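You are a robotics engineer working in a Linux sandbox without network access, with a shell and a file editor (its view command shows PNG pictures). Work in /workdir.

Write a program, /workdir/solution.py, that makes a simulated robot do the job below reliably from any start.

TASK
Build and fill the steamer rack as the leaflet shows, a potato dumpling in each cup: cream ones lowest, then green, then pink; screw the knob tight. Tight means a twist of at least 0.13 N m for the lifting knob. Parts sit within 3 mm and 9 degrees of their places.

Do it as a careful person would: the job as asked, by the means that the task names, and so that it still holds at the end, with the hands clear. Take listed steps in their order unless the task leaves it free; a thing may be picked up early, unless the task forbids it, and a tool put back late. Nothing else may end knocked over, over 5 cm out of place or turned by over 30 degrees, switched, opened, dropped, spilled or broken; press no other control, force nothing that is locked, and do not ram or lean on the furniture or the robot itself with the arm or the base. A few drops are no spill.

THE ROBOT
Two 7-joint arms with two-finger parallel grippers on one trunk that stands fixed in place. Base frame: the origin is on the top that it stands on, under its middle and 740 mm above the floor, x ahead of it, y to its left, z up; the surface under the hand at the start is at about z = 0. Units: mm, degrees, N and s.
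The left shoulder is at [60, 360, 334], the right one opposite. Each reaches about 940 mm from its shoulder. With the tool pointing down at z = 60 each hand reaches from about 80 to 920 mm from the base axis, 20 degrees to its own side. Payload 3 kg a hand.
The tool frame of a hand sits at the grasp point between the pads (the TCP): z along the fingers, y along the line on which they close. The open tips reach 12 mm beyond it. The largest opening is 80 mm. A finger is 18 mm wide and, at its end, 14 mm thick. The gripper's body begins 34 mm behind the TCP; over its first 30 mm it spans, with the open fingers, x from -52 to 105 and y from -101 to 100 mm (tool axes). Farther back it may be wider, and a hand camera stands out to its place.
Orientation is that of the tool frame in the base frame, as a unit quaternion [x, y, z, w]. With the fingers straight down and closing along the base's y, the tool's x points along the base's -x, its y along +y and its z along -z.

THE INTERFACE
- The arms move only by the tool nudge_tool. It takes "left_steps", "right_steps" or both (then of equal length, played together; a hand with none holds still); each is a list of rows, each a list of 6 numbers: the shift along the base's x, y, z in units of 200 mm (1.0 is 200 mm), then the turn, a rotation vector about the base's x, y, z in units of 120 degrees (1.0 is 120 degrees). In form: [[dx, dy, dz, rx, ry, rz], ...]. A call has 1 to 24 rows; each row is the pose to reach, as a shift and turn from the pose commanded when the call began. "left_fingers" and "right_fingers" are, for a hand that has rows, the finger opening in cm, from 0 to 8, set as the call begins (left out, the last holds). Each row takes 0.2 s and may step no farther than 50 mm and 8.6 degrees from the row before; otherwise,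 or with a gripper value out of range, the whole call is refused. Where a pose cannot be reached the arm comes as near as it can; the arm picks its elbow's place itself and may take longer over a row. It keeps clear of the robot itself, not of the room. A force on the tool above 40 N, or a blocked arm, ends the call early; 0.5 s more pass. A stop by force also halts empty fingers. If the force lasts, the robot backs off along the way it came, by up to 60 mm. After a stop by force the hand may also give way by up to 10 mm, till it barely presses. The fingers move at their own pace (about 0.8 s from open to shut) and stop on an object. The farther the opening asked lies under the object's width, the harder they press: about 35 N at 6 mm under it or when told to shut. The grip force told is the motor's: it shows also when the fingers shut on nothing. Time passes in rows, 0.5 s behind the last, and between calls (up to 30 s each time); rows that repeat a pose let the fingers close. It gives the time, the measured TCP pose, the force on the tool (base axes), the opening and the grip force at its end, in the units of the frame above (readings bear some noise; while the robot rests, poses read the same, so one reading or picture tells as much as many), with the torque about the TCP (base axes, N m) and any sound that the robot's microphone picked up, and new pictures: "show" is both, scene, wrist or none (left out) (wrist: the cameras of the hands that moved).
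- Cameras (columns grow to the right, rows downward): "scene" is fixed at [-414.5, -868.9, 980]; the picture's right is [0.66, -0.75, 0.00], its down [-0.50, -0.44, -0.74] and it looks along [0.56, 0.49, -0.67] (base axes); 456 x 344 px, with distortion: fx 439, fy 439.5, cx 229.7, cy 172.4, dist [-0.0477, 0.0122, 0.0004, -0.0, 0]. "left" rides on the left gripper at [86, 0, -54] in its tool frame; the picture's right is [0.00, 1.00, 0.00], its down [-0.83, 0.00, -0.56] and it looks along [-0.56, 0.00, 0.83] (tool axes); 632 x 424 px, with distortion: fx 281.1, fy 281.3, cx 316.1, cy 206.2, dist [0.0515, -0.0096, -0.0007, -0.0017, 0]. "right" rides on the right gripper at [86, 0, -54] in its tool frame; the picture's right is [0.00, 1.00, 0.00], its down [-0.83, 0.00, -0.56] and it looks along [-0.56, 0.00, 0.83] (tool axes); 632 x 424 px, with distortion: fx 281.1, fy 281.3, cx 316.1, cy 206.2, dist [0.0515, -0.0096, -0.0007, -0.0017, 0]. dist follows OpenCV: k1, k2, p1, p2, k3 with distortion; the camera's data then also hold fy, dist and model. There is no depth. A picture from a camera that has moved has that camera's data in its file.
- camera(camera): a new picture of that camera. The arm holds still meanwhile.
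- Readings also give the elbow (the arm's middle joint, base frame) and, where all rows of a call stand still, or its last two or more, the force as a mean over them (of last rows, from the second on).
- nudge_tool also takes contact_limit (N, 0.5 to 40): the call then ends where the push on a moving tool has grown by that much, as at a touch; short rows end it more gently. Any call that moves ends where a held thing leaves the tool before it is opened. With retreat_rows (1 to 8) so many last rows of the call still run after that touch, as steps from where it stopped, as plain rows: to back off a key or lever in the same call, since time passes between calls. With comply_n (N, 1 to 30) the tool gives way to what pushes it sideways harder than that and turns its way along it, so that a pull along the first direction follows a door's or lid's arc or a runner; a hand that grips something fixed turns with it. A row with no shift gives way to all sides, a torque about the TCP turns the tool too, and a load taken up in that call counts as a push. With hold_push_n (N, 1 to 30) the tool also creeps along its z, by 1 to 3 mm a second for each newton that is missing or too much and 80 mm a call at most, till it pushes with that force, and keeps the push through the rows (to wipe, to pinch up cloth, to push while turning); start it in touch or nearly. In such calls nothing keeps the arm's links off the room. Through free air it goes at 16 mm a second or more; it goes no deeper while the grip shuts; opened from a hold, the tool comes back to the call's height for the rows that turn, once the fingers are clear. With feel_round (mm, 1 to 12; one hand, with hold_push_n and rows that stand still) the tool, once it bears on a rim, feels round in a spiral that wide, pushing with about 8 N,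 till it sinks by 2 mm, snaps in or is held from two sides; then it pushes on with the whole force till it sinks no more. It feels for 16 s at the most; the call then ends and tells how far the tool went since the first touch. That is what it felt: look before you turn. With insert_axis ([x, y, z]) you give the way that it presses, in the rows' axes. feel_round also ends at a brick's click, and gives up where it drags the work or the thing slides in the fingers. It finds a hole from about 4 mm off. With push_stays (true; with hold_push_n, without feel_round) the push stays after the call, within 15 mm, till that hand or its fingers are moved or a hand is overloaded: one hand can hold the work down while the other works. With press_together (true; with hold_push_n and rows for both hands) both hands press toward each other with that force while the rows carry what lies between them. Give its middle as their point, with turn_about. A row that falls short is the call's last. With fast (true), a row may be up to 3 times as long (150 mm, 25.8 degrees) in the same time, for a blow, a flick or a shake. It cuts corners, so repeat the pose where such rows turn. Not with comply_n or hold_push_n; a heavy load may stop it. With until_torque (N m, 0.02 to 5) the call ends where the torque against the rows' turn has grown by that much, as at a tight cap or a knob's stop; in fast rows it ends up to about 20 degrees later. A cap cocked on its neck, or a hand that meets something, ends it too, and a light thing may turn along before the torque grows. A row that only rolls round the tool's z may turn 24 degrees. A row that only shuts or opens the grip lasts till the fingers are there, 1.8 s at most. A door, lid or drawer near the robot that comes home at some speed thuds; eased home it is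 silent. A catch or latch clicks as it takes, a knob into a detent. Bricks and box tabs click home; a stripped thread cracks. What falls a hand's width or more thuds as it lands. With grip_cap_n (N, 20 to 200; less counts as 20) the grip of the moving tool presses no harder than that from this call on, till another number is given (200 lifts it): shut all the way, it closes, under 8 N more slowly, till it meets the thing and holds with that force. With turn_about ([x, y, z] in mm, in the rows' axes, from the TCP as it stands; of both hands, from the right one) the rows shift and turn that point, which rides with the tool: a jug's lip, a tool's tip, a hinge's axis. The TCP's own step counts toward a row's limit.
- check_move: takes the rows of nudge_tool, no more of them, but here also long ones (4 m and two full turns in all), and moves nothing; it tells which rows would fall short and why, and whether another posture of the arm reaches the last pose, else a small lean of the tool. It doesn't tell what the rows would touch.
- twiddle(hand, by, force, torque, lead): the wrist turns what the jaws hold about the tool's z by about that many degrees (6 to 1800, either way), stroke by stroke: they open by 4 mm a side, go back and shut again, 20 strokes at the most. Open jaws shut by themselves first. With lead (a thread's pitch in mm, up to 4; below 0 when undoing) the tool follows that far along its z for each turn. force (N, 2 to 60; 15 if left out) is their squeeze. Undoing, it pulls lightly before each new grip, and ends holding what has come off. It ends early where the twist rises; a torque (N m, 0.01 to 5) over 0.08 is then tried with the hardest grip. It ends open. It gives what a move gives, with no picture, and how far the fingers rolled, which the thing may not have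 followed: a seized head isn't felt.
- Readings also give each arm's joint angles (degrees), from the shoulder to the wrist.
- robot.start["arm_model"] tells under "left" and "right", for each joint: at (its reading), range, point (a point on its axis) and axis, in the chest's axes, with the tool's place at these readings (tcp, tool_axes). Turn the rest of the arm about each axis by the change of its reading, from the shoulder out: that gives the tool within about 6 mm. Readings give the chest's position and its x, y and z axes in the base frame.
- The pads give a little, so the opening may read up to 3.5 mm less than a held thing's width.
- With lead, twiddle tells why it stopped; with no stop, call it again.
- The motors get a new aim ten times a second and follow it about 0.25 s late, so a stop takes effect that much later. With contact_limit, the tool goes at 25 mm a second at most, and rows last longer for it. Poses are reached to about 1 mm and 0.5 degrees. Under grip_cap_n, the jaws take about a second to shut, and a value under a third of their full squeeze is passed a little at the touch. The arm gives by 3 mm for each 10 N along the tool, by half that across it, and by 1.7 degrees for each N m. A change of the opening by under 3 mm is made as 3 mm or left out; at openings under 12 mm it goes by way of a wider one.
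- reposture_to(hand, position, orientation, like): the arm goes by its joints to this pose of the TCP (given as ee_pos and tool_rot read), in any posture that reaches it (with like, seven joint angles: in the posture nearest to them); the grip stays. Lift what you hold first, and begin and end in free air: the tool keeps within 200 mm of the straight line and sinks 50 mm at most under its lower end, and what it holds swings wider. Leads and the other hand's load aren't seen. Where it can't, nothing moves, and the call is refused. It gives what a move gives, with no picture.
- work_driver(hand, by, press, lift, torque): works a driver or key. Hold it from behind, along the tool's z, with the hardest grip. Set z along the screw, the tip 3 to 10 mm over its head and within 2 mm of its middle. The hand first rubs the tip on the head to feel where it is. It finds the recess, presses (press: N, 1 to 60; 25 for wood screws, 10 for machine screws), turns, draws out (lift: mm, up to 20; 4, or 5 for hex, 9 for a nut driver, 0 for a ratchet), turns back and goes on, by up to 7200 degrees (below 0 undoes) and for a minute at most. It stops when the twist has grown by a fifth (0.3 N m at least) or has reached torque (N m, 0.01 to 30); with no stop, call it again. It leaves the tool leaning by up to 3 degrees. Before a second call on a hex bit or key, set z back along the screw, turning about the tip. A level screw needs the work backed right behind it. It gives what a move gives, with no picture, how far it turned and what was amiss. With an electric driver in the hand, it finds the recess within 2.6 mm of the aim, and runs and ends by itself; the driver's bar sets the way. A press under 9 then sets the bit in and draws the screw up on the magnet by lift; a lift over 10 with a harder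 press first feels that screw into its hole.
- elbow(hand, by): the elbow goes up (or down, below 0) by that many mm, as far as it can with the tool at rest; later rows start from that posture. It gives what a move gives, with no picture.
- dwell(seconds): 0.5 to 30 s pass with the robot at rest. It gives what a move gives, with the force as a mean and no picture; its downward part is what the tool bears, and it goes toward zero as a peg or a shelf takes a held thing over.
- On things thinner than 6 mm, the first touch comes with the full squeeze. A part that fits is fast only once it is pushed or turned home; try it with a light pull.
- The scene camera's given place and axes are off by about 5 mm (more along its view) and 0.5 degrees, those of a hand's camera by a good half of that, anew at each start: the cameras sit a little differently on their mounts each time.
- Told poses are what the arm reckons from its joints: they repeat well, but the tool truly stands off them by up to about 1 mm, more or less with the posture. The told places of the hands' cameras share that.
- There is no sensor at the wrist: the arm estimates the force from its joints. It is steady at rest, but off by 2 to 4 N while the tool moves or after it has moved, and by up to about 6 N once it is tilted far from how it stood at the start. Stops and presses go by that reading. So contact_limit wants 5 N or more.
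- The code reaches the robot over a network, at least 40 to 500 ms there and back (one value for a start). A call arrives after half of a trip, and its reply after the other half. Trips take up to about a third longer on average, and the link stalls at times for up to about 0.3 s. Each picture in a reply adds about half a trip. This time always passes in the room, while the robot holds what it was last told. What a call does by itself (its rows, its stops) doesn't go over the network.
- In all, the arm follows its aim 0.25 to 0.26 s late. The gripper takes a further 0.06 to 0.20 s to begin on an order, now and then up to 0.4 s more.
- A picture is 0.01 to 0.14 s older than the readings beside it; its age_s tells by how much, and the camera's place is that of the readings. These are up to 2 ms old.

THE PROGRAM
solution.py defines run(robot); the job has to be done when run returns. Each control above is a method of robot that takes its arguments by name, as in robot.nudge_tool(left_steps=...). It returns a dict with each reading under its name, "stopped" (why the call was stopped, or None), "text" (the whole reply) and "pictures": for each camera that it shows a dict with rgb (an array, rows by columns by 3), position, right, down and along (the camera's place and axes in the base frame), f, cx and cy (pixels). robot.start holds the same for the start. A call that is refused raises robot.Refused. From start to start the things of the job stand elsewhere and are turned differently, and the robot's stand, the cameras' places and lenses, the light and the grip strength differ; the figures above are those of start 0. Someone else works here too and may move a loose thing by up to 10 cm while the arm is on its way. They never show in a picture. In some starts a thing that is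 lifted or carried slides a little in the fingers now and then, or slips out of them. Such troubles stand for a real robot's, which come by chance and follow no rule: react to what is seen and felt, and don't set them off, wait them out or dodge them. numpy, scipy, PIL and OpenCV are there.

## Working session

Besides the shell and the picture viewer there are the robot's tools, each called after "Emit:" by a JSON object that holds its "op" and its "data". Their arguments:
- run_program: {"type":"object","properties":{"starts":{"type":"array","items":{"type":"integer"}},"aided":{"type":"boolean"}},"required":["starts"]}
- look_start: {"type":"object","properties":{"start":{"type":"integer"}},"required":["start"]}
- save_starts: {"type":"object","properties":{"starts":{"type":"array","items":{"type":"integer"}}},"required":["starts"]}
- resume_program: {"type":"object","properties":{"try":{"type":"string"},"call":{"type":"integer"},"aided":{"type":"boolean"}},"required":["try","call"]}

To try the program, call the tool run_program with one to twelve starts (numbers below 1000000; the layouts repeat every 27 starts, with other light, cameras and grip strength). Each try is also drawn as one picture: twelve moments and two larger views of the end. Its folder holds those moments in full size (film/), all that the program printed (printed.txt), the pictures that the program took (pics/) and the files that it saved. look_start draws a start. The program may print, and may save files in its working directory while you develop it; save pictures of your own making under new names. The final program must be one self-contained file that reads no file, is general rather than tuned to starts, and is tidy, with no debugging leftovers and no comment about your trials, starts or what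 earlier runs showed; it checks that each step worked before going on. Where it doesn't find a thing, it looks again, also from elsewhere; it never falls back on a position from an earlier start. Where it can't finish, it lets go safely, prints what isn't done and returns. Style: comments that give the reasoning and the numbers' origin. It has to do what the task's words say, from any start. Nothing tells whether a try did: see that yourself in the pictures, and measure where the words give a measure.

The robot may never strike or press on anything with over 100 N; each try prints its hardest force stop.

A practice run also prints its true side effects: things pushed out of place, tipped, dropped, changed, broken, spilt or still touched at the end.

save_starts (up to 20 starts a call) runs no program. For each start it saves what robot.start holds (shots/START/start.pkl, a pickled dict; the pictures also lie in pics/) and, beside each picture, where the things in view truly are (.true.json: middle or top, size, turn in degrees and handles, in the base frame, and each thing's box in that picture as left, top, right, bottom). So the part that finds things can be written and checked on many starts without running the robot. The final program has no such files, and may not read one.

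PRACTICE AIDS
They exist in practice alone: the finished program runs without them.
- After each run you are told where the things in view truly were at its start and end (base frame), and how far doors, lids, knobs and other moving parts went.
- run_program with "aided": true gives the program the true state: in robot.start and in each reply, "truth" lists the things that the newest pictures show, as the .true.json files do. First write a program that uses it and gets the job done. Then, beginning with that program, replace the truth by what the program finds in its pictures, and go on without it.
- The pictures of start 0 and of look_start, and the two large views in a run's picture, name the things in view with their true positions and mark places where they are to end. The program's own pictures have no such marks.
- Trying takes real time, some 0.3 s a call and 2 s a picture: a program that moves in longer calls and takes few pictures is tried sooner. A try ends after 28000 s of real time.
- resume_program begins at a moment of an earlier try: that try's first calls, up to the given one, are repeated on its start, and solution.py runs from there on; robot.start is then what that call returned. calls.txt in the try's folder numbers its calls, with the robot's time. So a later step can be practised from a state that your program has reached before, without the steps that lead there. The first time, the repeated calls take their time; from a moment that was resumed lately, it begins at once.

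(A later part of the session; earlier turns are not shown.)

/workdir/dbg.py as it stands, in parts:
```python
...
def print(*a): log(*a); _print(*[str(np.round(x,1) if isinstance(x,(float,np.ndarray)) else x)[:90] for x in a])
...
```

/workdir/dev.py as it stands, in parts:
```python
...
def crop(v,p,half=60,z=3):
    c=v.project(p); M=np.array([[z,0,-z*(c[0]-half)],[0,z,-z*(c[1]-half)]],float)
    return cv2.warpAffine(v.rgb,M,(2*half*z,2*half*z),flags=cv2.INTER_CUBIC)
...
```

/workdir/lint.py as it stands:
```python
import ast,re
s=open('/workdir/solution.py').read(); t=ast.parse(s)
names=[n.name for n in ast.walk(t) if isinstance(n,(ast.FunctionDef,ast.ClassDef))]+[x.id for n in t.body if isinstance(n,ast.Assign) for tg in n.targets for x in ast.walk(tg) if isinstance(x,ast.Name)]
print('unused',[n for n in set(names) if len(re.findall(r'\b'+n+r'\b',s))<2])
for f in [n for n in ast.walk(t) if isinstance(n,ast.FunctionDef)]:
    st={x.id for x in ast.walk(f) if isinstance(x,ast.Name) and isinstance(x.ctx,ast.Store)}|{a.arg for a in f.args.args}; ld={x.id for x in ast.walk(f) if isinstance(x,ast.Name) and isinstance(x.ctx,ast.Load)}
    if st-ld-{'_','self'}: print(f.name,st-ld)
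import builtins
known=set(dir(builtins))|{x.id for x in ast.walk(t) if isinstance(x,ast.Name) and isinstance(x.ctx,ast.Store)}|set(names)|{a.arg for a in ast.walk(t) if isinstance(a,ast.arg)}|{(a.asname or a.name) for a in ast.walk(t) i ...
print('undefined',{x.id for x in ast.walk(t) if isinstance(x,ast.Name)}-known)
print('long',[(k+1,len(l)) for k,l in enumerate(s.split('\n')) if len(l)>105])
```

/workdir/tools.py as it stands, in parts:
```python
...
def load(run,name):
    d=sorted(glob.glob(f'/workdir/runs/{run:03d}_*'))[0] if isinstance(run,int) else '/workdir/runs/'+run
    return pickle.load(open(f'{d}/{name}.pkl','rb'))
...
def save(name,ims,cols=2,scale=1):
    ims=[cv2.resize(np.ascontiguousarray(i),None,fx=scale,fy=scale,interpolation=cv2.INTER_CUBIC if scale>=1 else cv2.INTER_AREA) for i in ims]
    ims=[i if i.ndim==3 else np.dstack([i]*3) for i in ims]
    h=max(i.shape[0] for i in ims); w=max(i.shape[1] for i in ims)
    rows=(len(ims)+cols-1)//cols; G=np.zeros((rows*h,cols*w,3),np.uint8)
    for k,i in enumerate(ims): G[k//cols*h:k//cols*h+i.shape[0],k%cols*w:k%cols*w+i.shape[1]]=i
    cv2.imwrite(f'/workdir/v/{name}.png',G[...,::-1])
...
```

View /workdir/v/a.png

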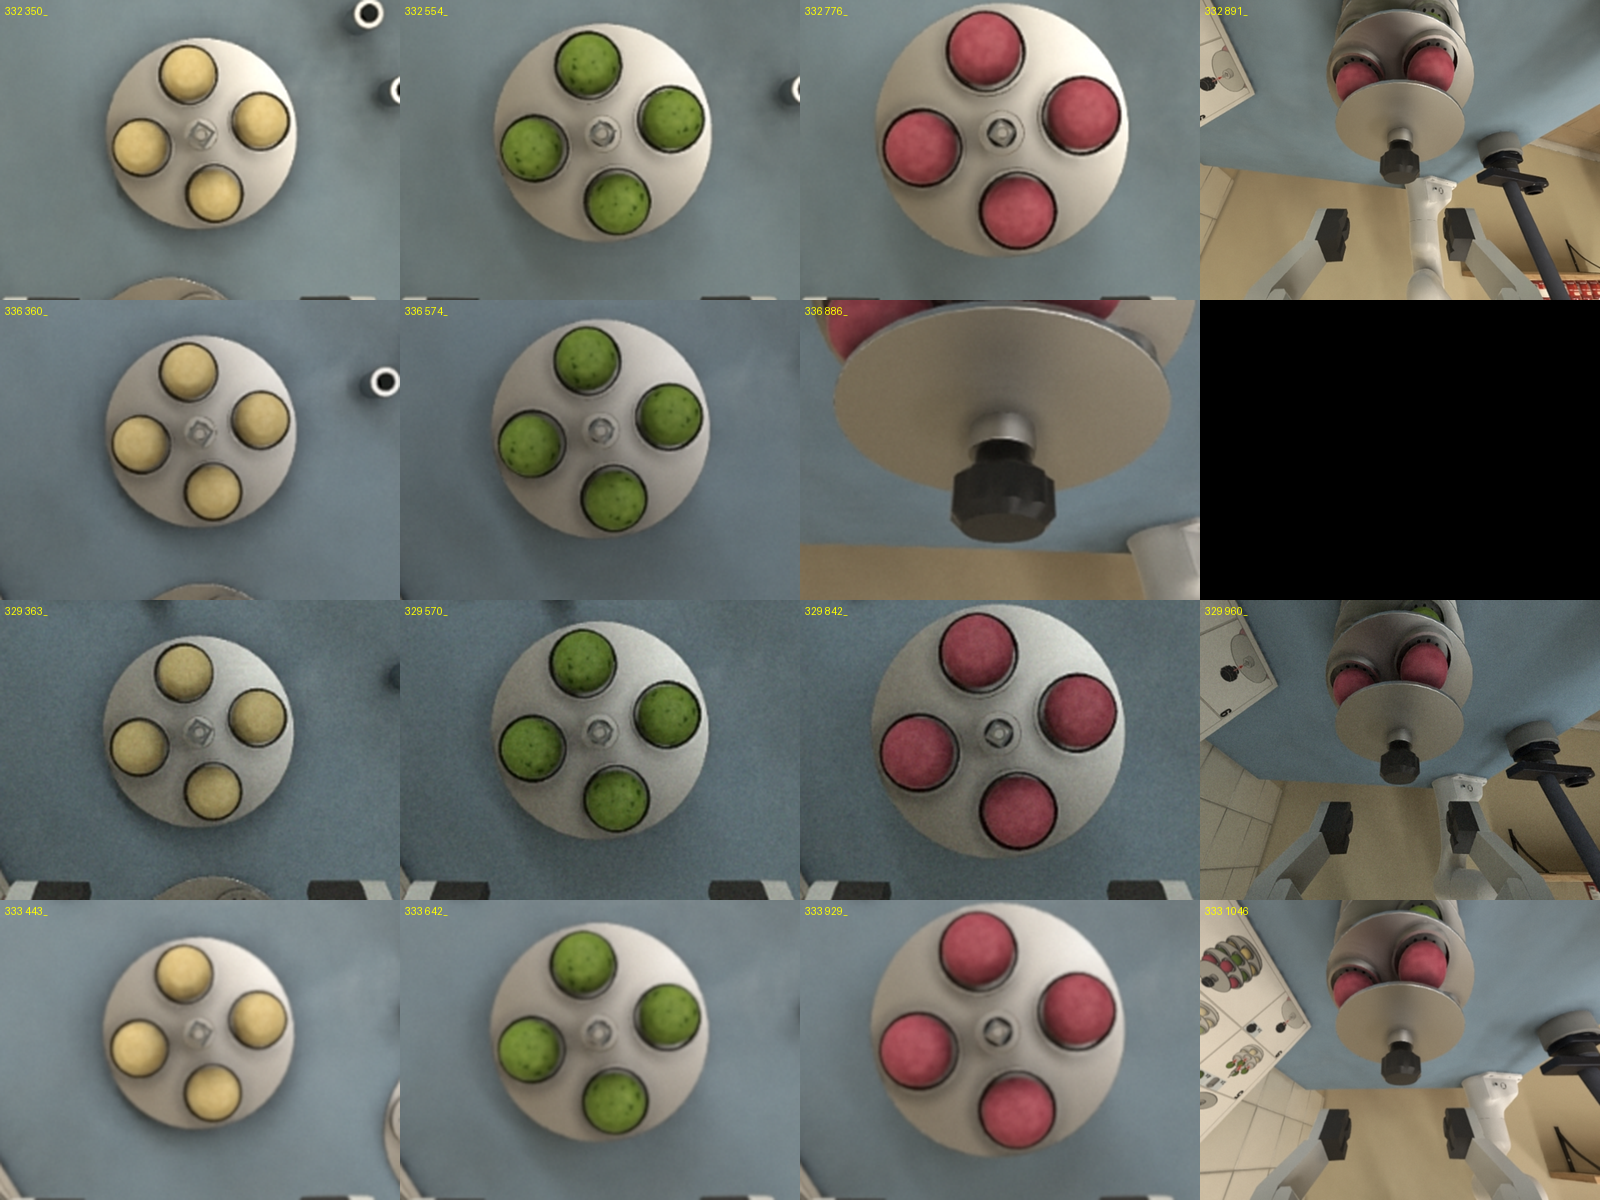

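```bash
cd /workdir && python3 - <<'E'
from PIL import Image, ImageDraw
import glob, json, os, numpy as np
ends={325:((362,-172),-58,[(351,-218),(316,-161),(352,-218),(408,-183),(350,-219),(316,-162)]),
326:((395.3,-216.4),-67,[(413,-172),(352,-199)]),
327:((405.3,-213),-67,[(386,-256),(362,-196),(389,-257),(362,-196),(388,-257),(449,-231)]),
328:((387.7,-200.8),-63.3,[(372,-245),(342,-187),(431,-217),(342,-186),(373,-245),(433,-215),(432,-216),(374,-246),(344,-187)]),
329:((371,-188.7),-61,[(357,-234)]),
330:((370.2,-189.8),-61,[(356,-234),(357,-235),(357,-235),(326,-176)]),
331:((438,-193.7),-70,[(418,-236),(395,-174),(417,-236),(396,-173),(418,-237),(481,-214),(396,-174)]),
333:((396,-219),-67,[(352,-201),(351,-202),(378,-263),(352,-203)]),
334:((388.2,-201),-66,[(345,-185),(345,-184),(404,-157),(344,-184)]),
335:((362,-192),-61,[(348,-237),(317,-179),(349,-236),(318,-179),(349,-236)])}
n=0
for s,(p,yaw,ds) in ends.items():
    a=np.radians(yaw+45+90*np.arange(4)); cups=np.array(p)+47.4*np.c_[np.cos(a),np.sin(a)]
    off=[np.linalg.norm(cups-d,axis=1).min() for d in ds]; n+=len(off)
    print(s,np.round(off,1))
print(n)
starts=[325,326,327,328,330,331,334,335,336]
sheet=Image.new('RGB',(9*180,3*170))
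for c,s in enumerate(starts):
    fs=sorted(glob.glob(f'runs/090_start{s}/pics/*_right.json'), key=lambda f:int(os.path.basename(f).split('_')[0]))
    z=[json.load(open(f))['position'][2] for f in fs]
    for r,(lo,hi) in enumerate([(150,175),(195,222),(240,268)]):
        pick=[i for i in range(1,len(fs)-1) if 390<z[i]<410 and lo<z[i+1]<hi]
        if not pick: print('none',s,r); continue
        im=Image.open(fs[pick[-1]].replace('.json','.png')).convert('RGB').crop((226,110,406,280))
        ImageDraw.Draw(im).text((2,2),str(s),fill=(255,255,0)); sheet.paste(im,(c*180,r*170))
sheet.save('v/a.png')
E
grep -n "TWISTS\b.*=\|LAST_TWIST.*=" -B3 solution.py | head -12
```

```text
325 [0.4 0.4 0.7 0.4 1.6 0.7]
326 [0.5 0.7]
327 [1.8 1.  1.5 1.  0.5 0.3]
328 [1.1 1.3 2.2 0.7 0.8 0.7 0.8 1.2 1.7]
329 [1.]
330 [1.8 0.4 0.4 1.5]
331 [0.7 0.3 1.2 1.2 0.3 0.3 1. ]
333 [0.2 1.3 0.2 1.8]
334 [1.4 1.1 1.2 0.1]
335 [1.1 0.6 1.6 1.6 1.6]
48
none 336 2
1464-OVER_POST = 225.0
1465-# The twist asked for, call by call: well over the 0.13 N m, as the arm only estimates it.
1466-# The filled rack stands that by its weight; should it turn along, less is asked.
1467:TWISTS, LAST_TWIST = (0.3, 0.3, 0.3, 0.25, 0.2), 0.35
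```

View /workdir/v/a.png

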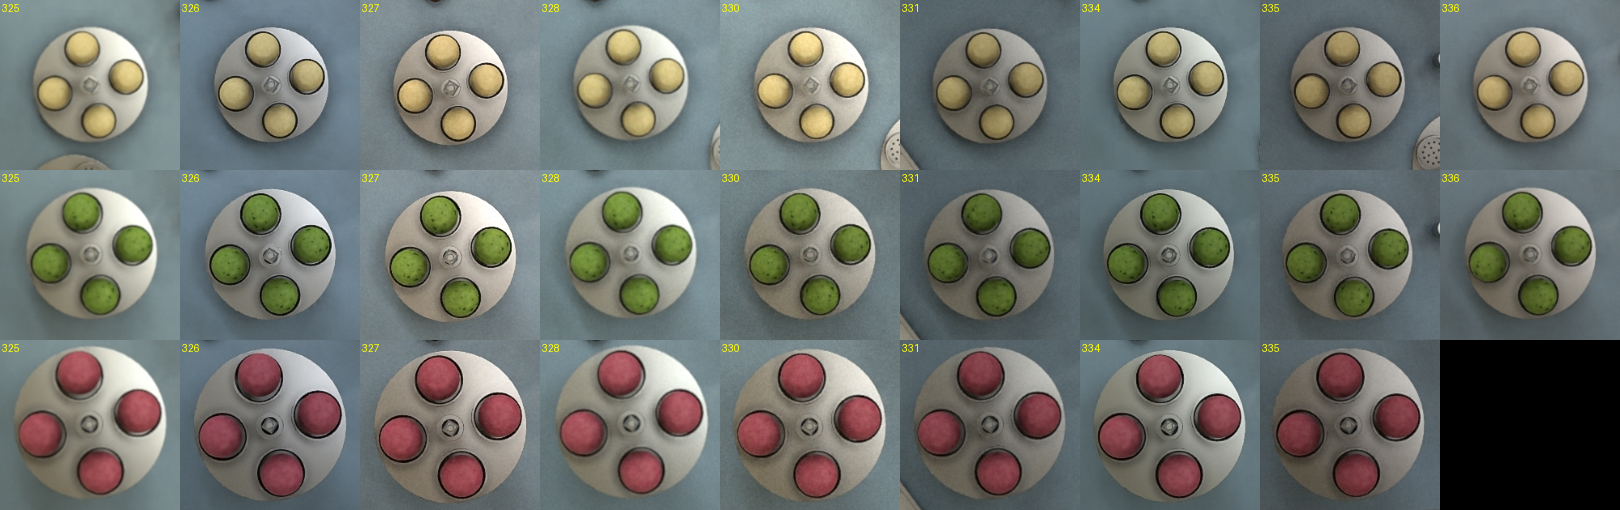

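```bash
cd /workdir && python3 - <<'E'
from PIL import Image
import glob, json, os
fs=sorted(glob.glob('runs/090_start336/pics/*_right.json'), key=lambda f:int(os.path.basename(f).split('_')[0]))
f=[f for f in fs if 390<json.load(open(f))['position'][2]<410][-1]; print(f)
Image.open(f.replace('.json','.png')).convert('RGB').save('v/a.png')
E
md5sum solution.py final_090.py runs/090_start336/solution.py; python3 lint.py
```

```text
runs/090_start336/pics/574_right.json
13cce3ea5ab7033e9ffacf5805bd0fd8  solution.py
13cce3ea5ab7033e9ffacf5805bd0fd8  final_090.py
13cce3ea5ab7033e9ffacf5805bd0fd8  runs/090_start336/solution.py
unused []
undefined set()
long []
```

View /workdir/v/a.png

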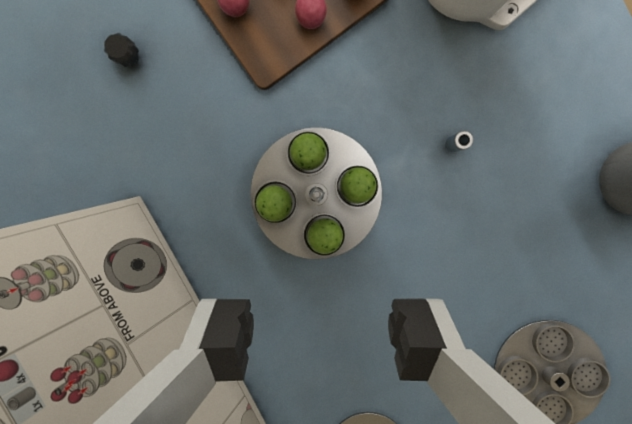

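```bash
cd /workdir && python3 - <<'E'
from PIL import Image, ImageDraw
import glob, json, os
fs=sorted(glob.glob('runs/090_start336/pics/*_right.json'), key=lambda f:int(os.path.basename(f).split('_')[0]))
late=[f for f in fs if int(os.path.basename(f).split('_')[0])>=574]
print(' '.join(f"{os.path.basename(f).split('_')[0]}:{int(json.load(open(f))['position'][2])}" for f in late))
sel=late[-24:]
sheet=Image.new('RGB',(6*280,4*188))
for i,f in enumerate(sel):
    im=Image.open(f.replace('.json','.png')).convert('RGB').resize((280,188),Image.LANCZOS)
    ImageDraw.Draw(im).text((3,3),os.path.basename(f)[:4],fill=(255,255,0)); sheet.paste(im,((i%6)*280,(i//6)*188))
sheet.save('v/a.png')
E
sed -n '/    def count_cups/,/    def look_at_knob/p' solution.py
```

```text
574:408 577:214 580:214 586:214 590:213 593:281 596:281 599:280 605:154 609:153 615:156 620:318 624:298 626:289 632:338 637:153 646:155 650:317 653:297 664:289 670:326 674:151 686:154 689:310 691:260 699:271 702:150 712:153 716:311 718:261 725:271 728:159 738:162 742:318 744:269 752:280 757:165 768:168 771:326 773:276 779:286 783:410 786:259 789:259 794:260 798:260 802:287 805:286 808:288 813:145 818:148 823:310 826:290 828:281 834:342 838:165 843:139 846:139 851:107 856:110 860:285 868:263 872:291 876:251 880:250 886:263
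    def count_cups(self, view):
        """Notes which cups of the top tray are well filled. Its other dumplings count as loose,
        and so are taken up and set down anew; one that fell may have knocked its neighbours."""
        rack = self.rack
        floors = dict(enumerate(rack.cups() + DOT_Z * UP))
        taken = {cup for cup, at in floors.items()
                 if colour_share(view, self.table, at + DUMPLING_H / 2 * UP, rack.colour) > 0.6}
        if len(rack.filled) == 4 and not taken:
            raise Trouble("something covers the cups")
        rack.filled &= taken
        astray = [floors[cup] for cup in taken - rack.filled]
        astray += [at for colour, at in find_dumplings(view, self.table, rack.floor + DOT_Z)
                   if colour == rack.colour and apart(at, rack.post) < TRAY_R
                   and all(apart(at, floors[cup]) > 25 for cup in taken)]
        self.things = [thing for thing in self.things if not thing.on_tray]
        self.things += [Thing(rack.colour, at, axis=UP if self.doubt(at) else None) for at in astray]
        for cup in [cup for cup in sorted(rack.filled) if not self.sits_well(cup)]:
            rack.filled.remove(cup)
            self.things.append(Thing(rack.colour, floors[cup]))
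            self.retakes += 1

    def look_past_dumpling(self):
        """A view that shows the dumpling still held. If it seems to have shifted, it has
        slid straight down, so the first measure of it stands."""
        hold, view = self.hold, self.hand.look()
        self.check_hold(view)
        self.hold = hold
        return view

    def set_in_cup(self, cup, place):
        hand, rack, colour = self.hand, self.rack, self.hold.thing.kind
        self.travel(lifted(place, OVER_POST - place[2]), OVER_POST - place[2])
        middle = self.find_cup(self.look_past_dumpling(), cup)
        hand.go(lifted(place, 30), stride=20)
        hand.raise_elbow()
        # With cup and dumpling both seen from close by, the camera's errors cancel.
        middle = fit_cup(self.look_past_dumpling(), middle, rack.yaw + rack.twist)
        place = self.at_cup(middle, self.hold.middle, [place[3]], place[4])[0]
        hand.go(lifted(place, 11), stride=7)
        hand.centre(TCP, place[:3] + 7 * UP, 0.5)
        hand.shift(np.outer([0.3, 0.6, 0.9, 1, 1, 1], (place[2] - hand.pose[2]) * UP))
        self.let_go()
        hand.go(lifted(hand.pose, 40), stride=15)
        at = fit_in_cup(hand.look(), self.table, middle, colour)
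        if at is None:
            raise Trouble("the dumpling is not in its cup")
        rack.filled.add(cup)

    def add_dumpling(self, colour):
        rack = self.rack
        cup, dumpling, grip, place = self.plan_dumpling(colour)
        if grip is None:
            return self.free(dumpling) if rack.stands_well(1) else self.stand_rack()
        self.take(dumpling, self.hover(dumpling, lambda: self.plan_grip(dumpling, grip[4])))
        self.check_hold(self.hand.look())
        self.set_in_cup(cup, place)
        if len(rack.filled) == 4:
            self.count_cups(self.look_down_on_rack())

    # ------------------------------------------------------------ the knob

    def look_at_knob(self):
```

View /workdir/v/a.png

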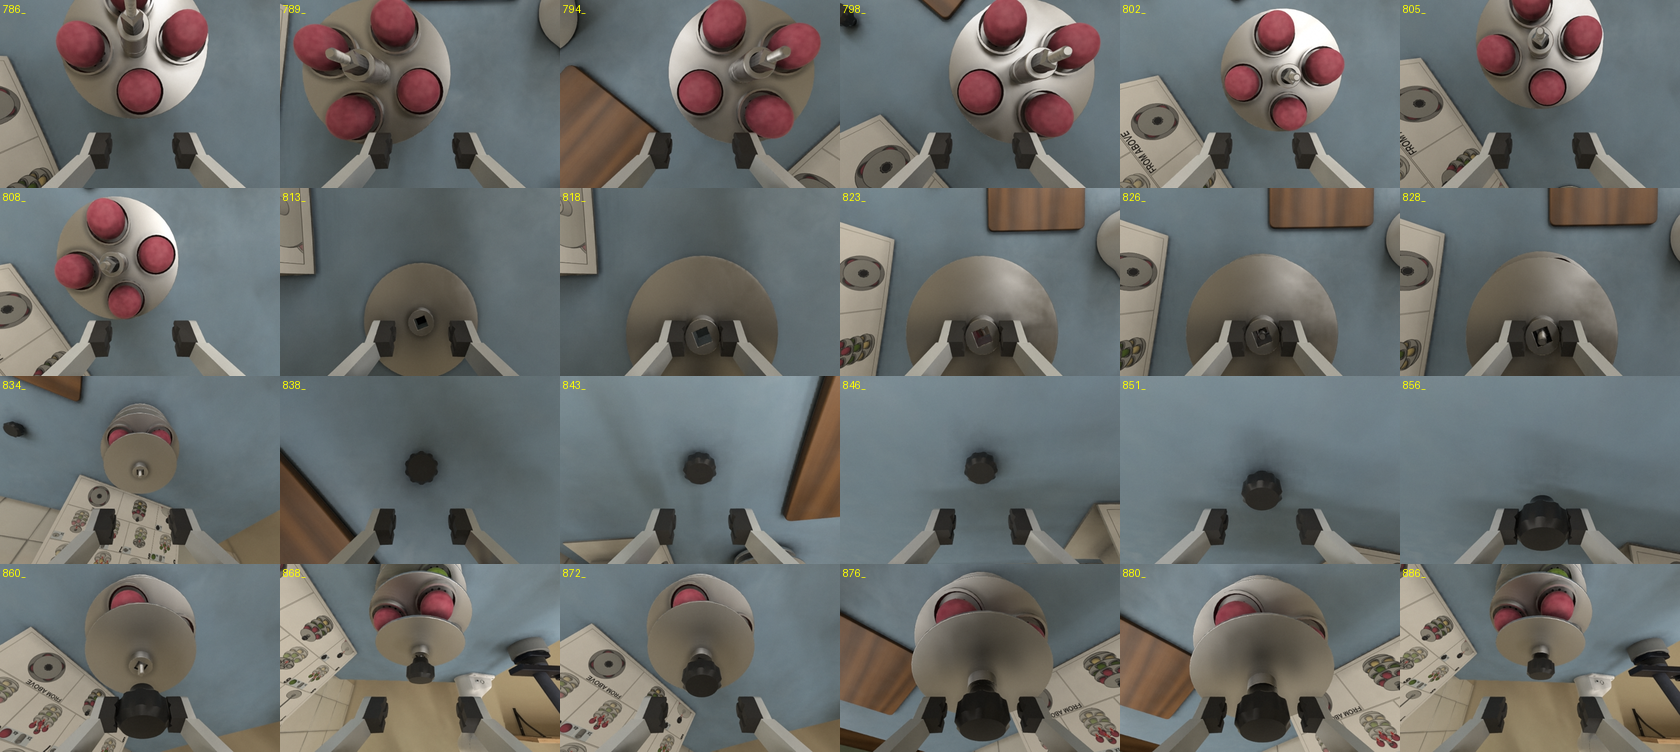

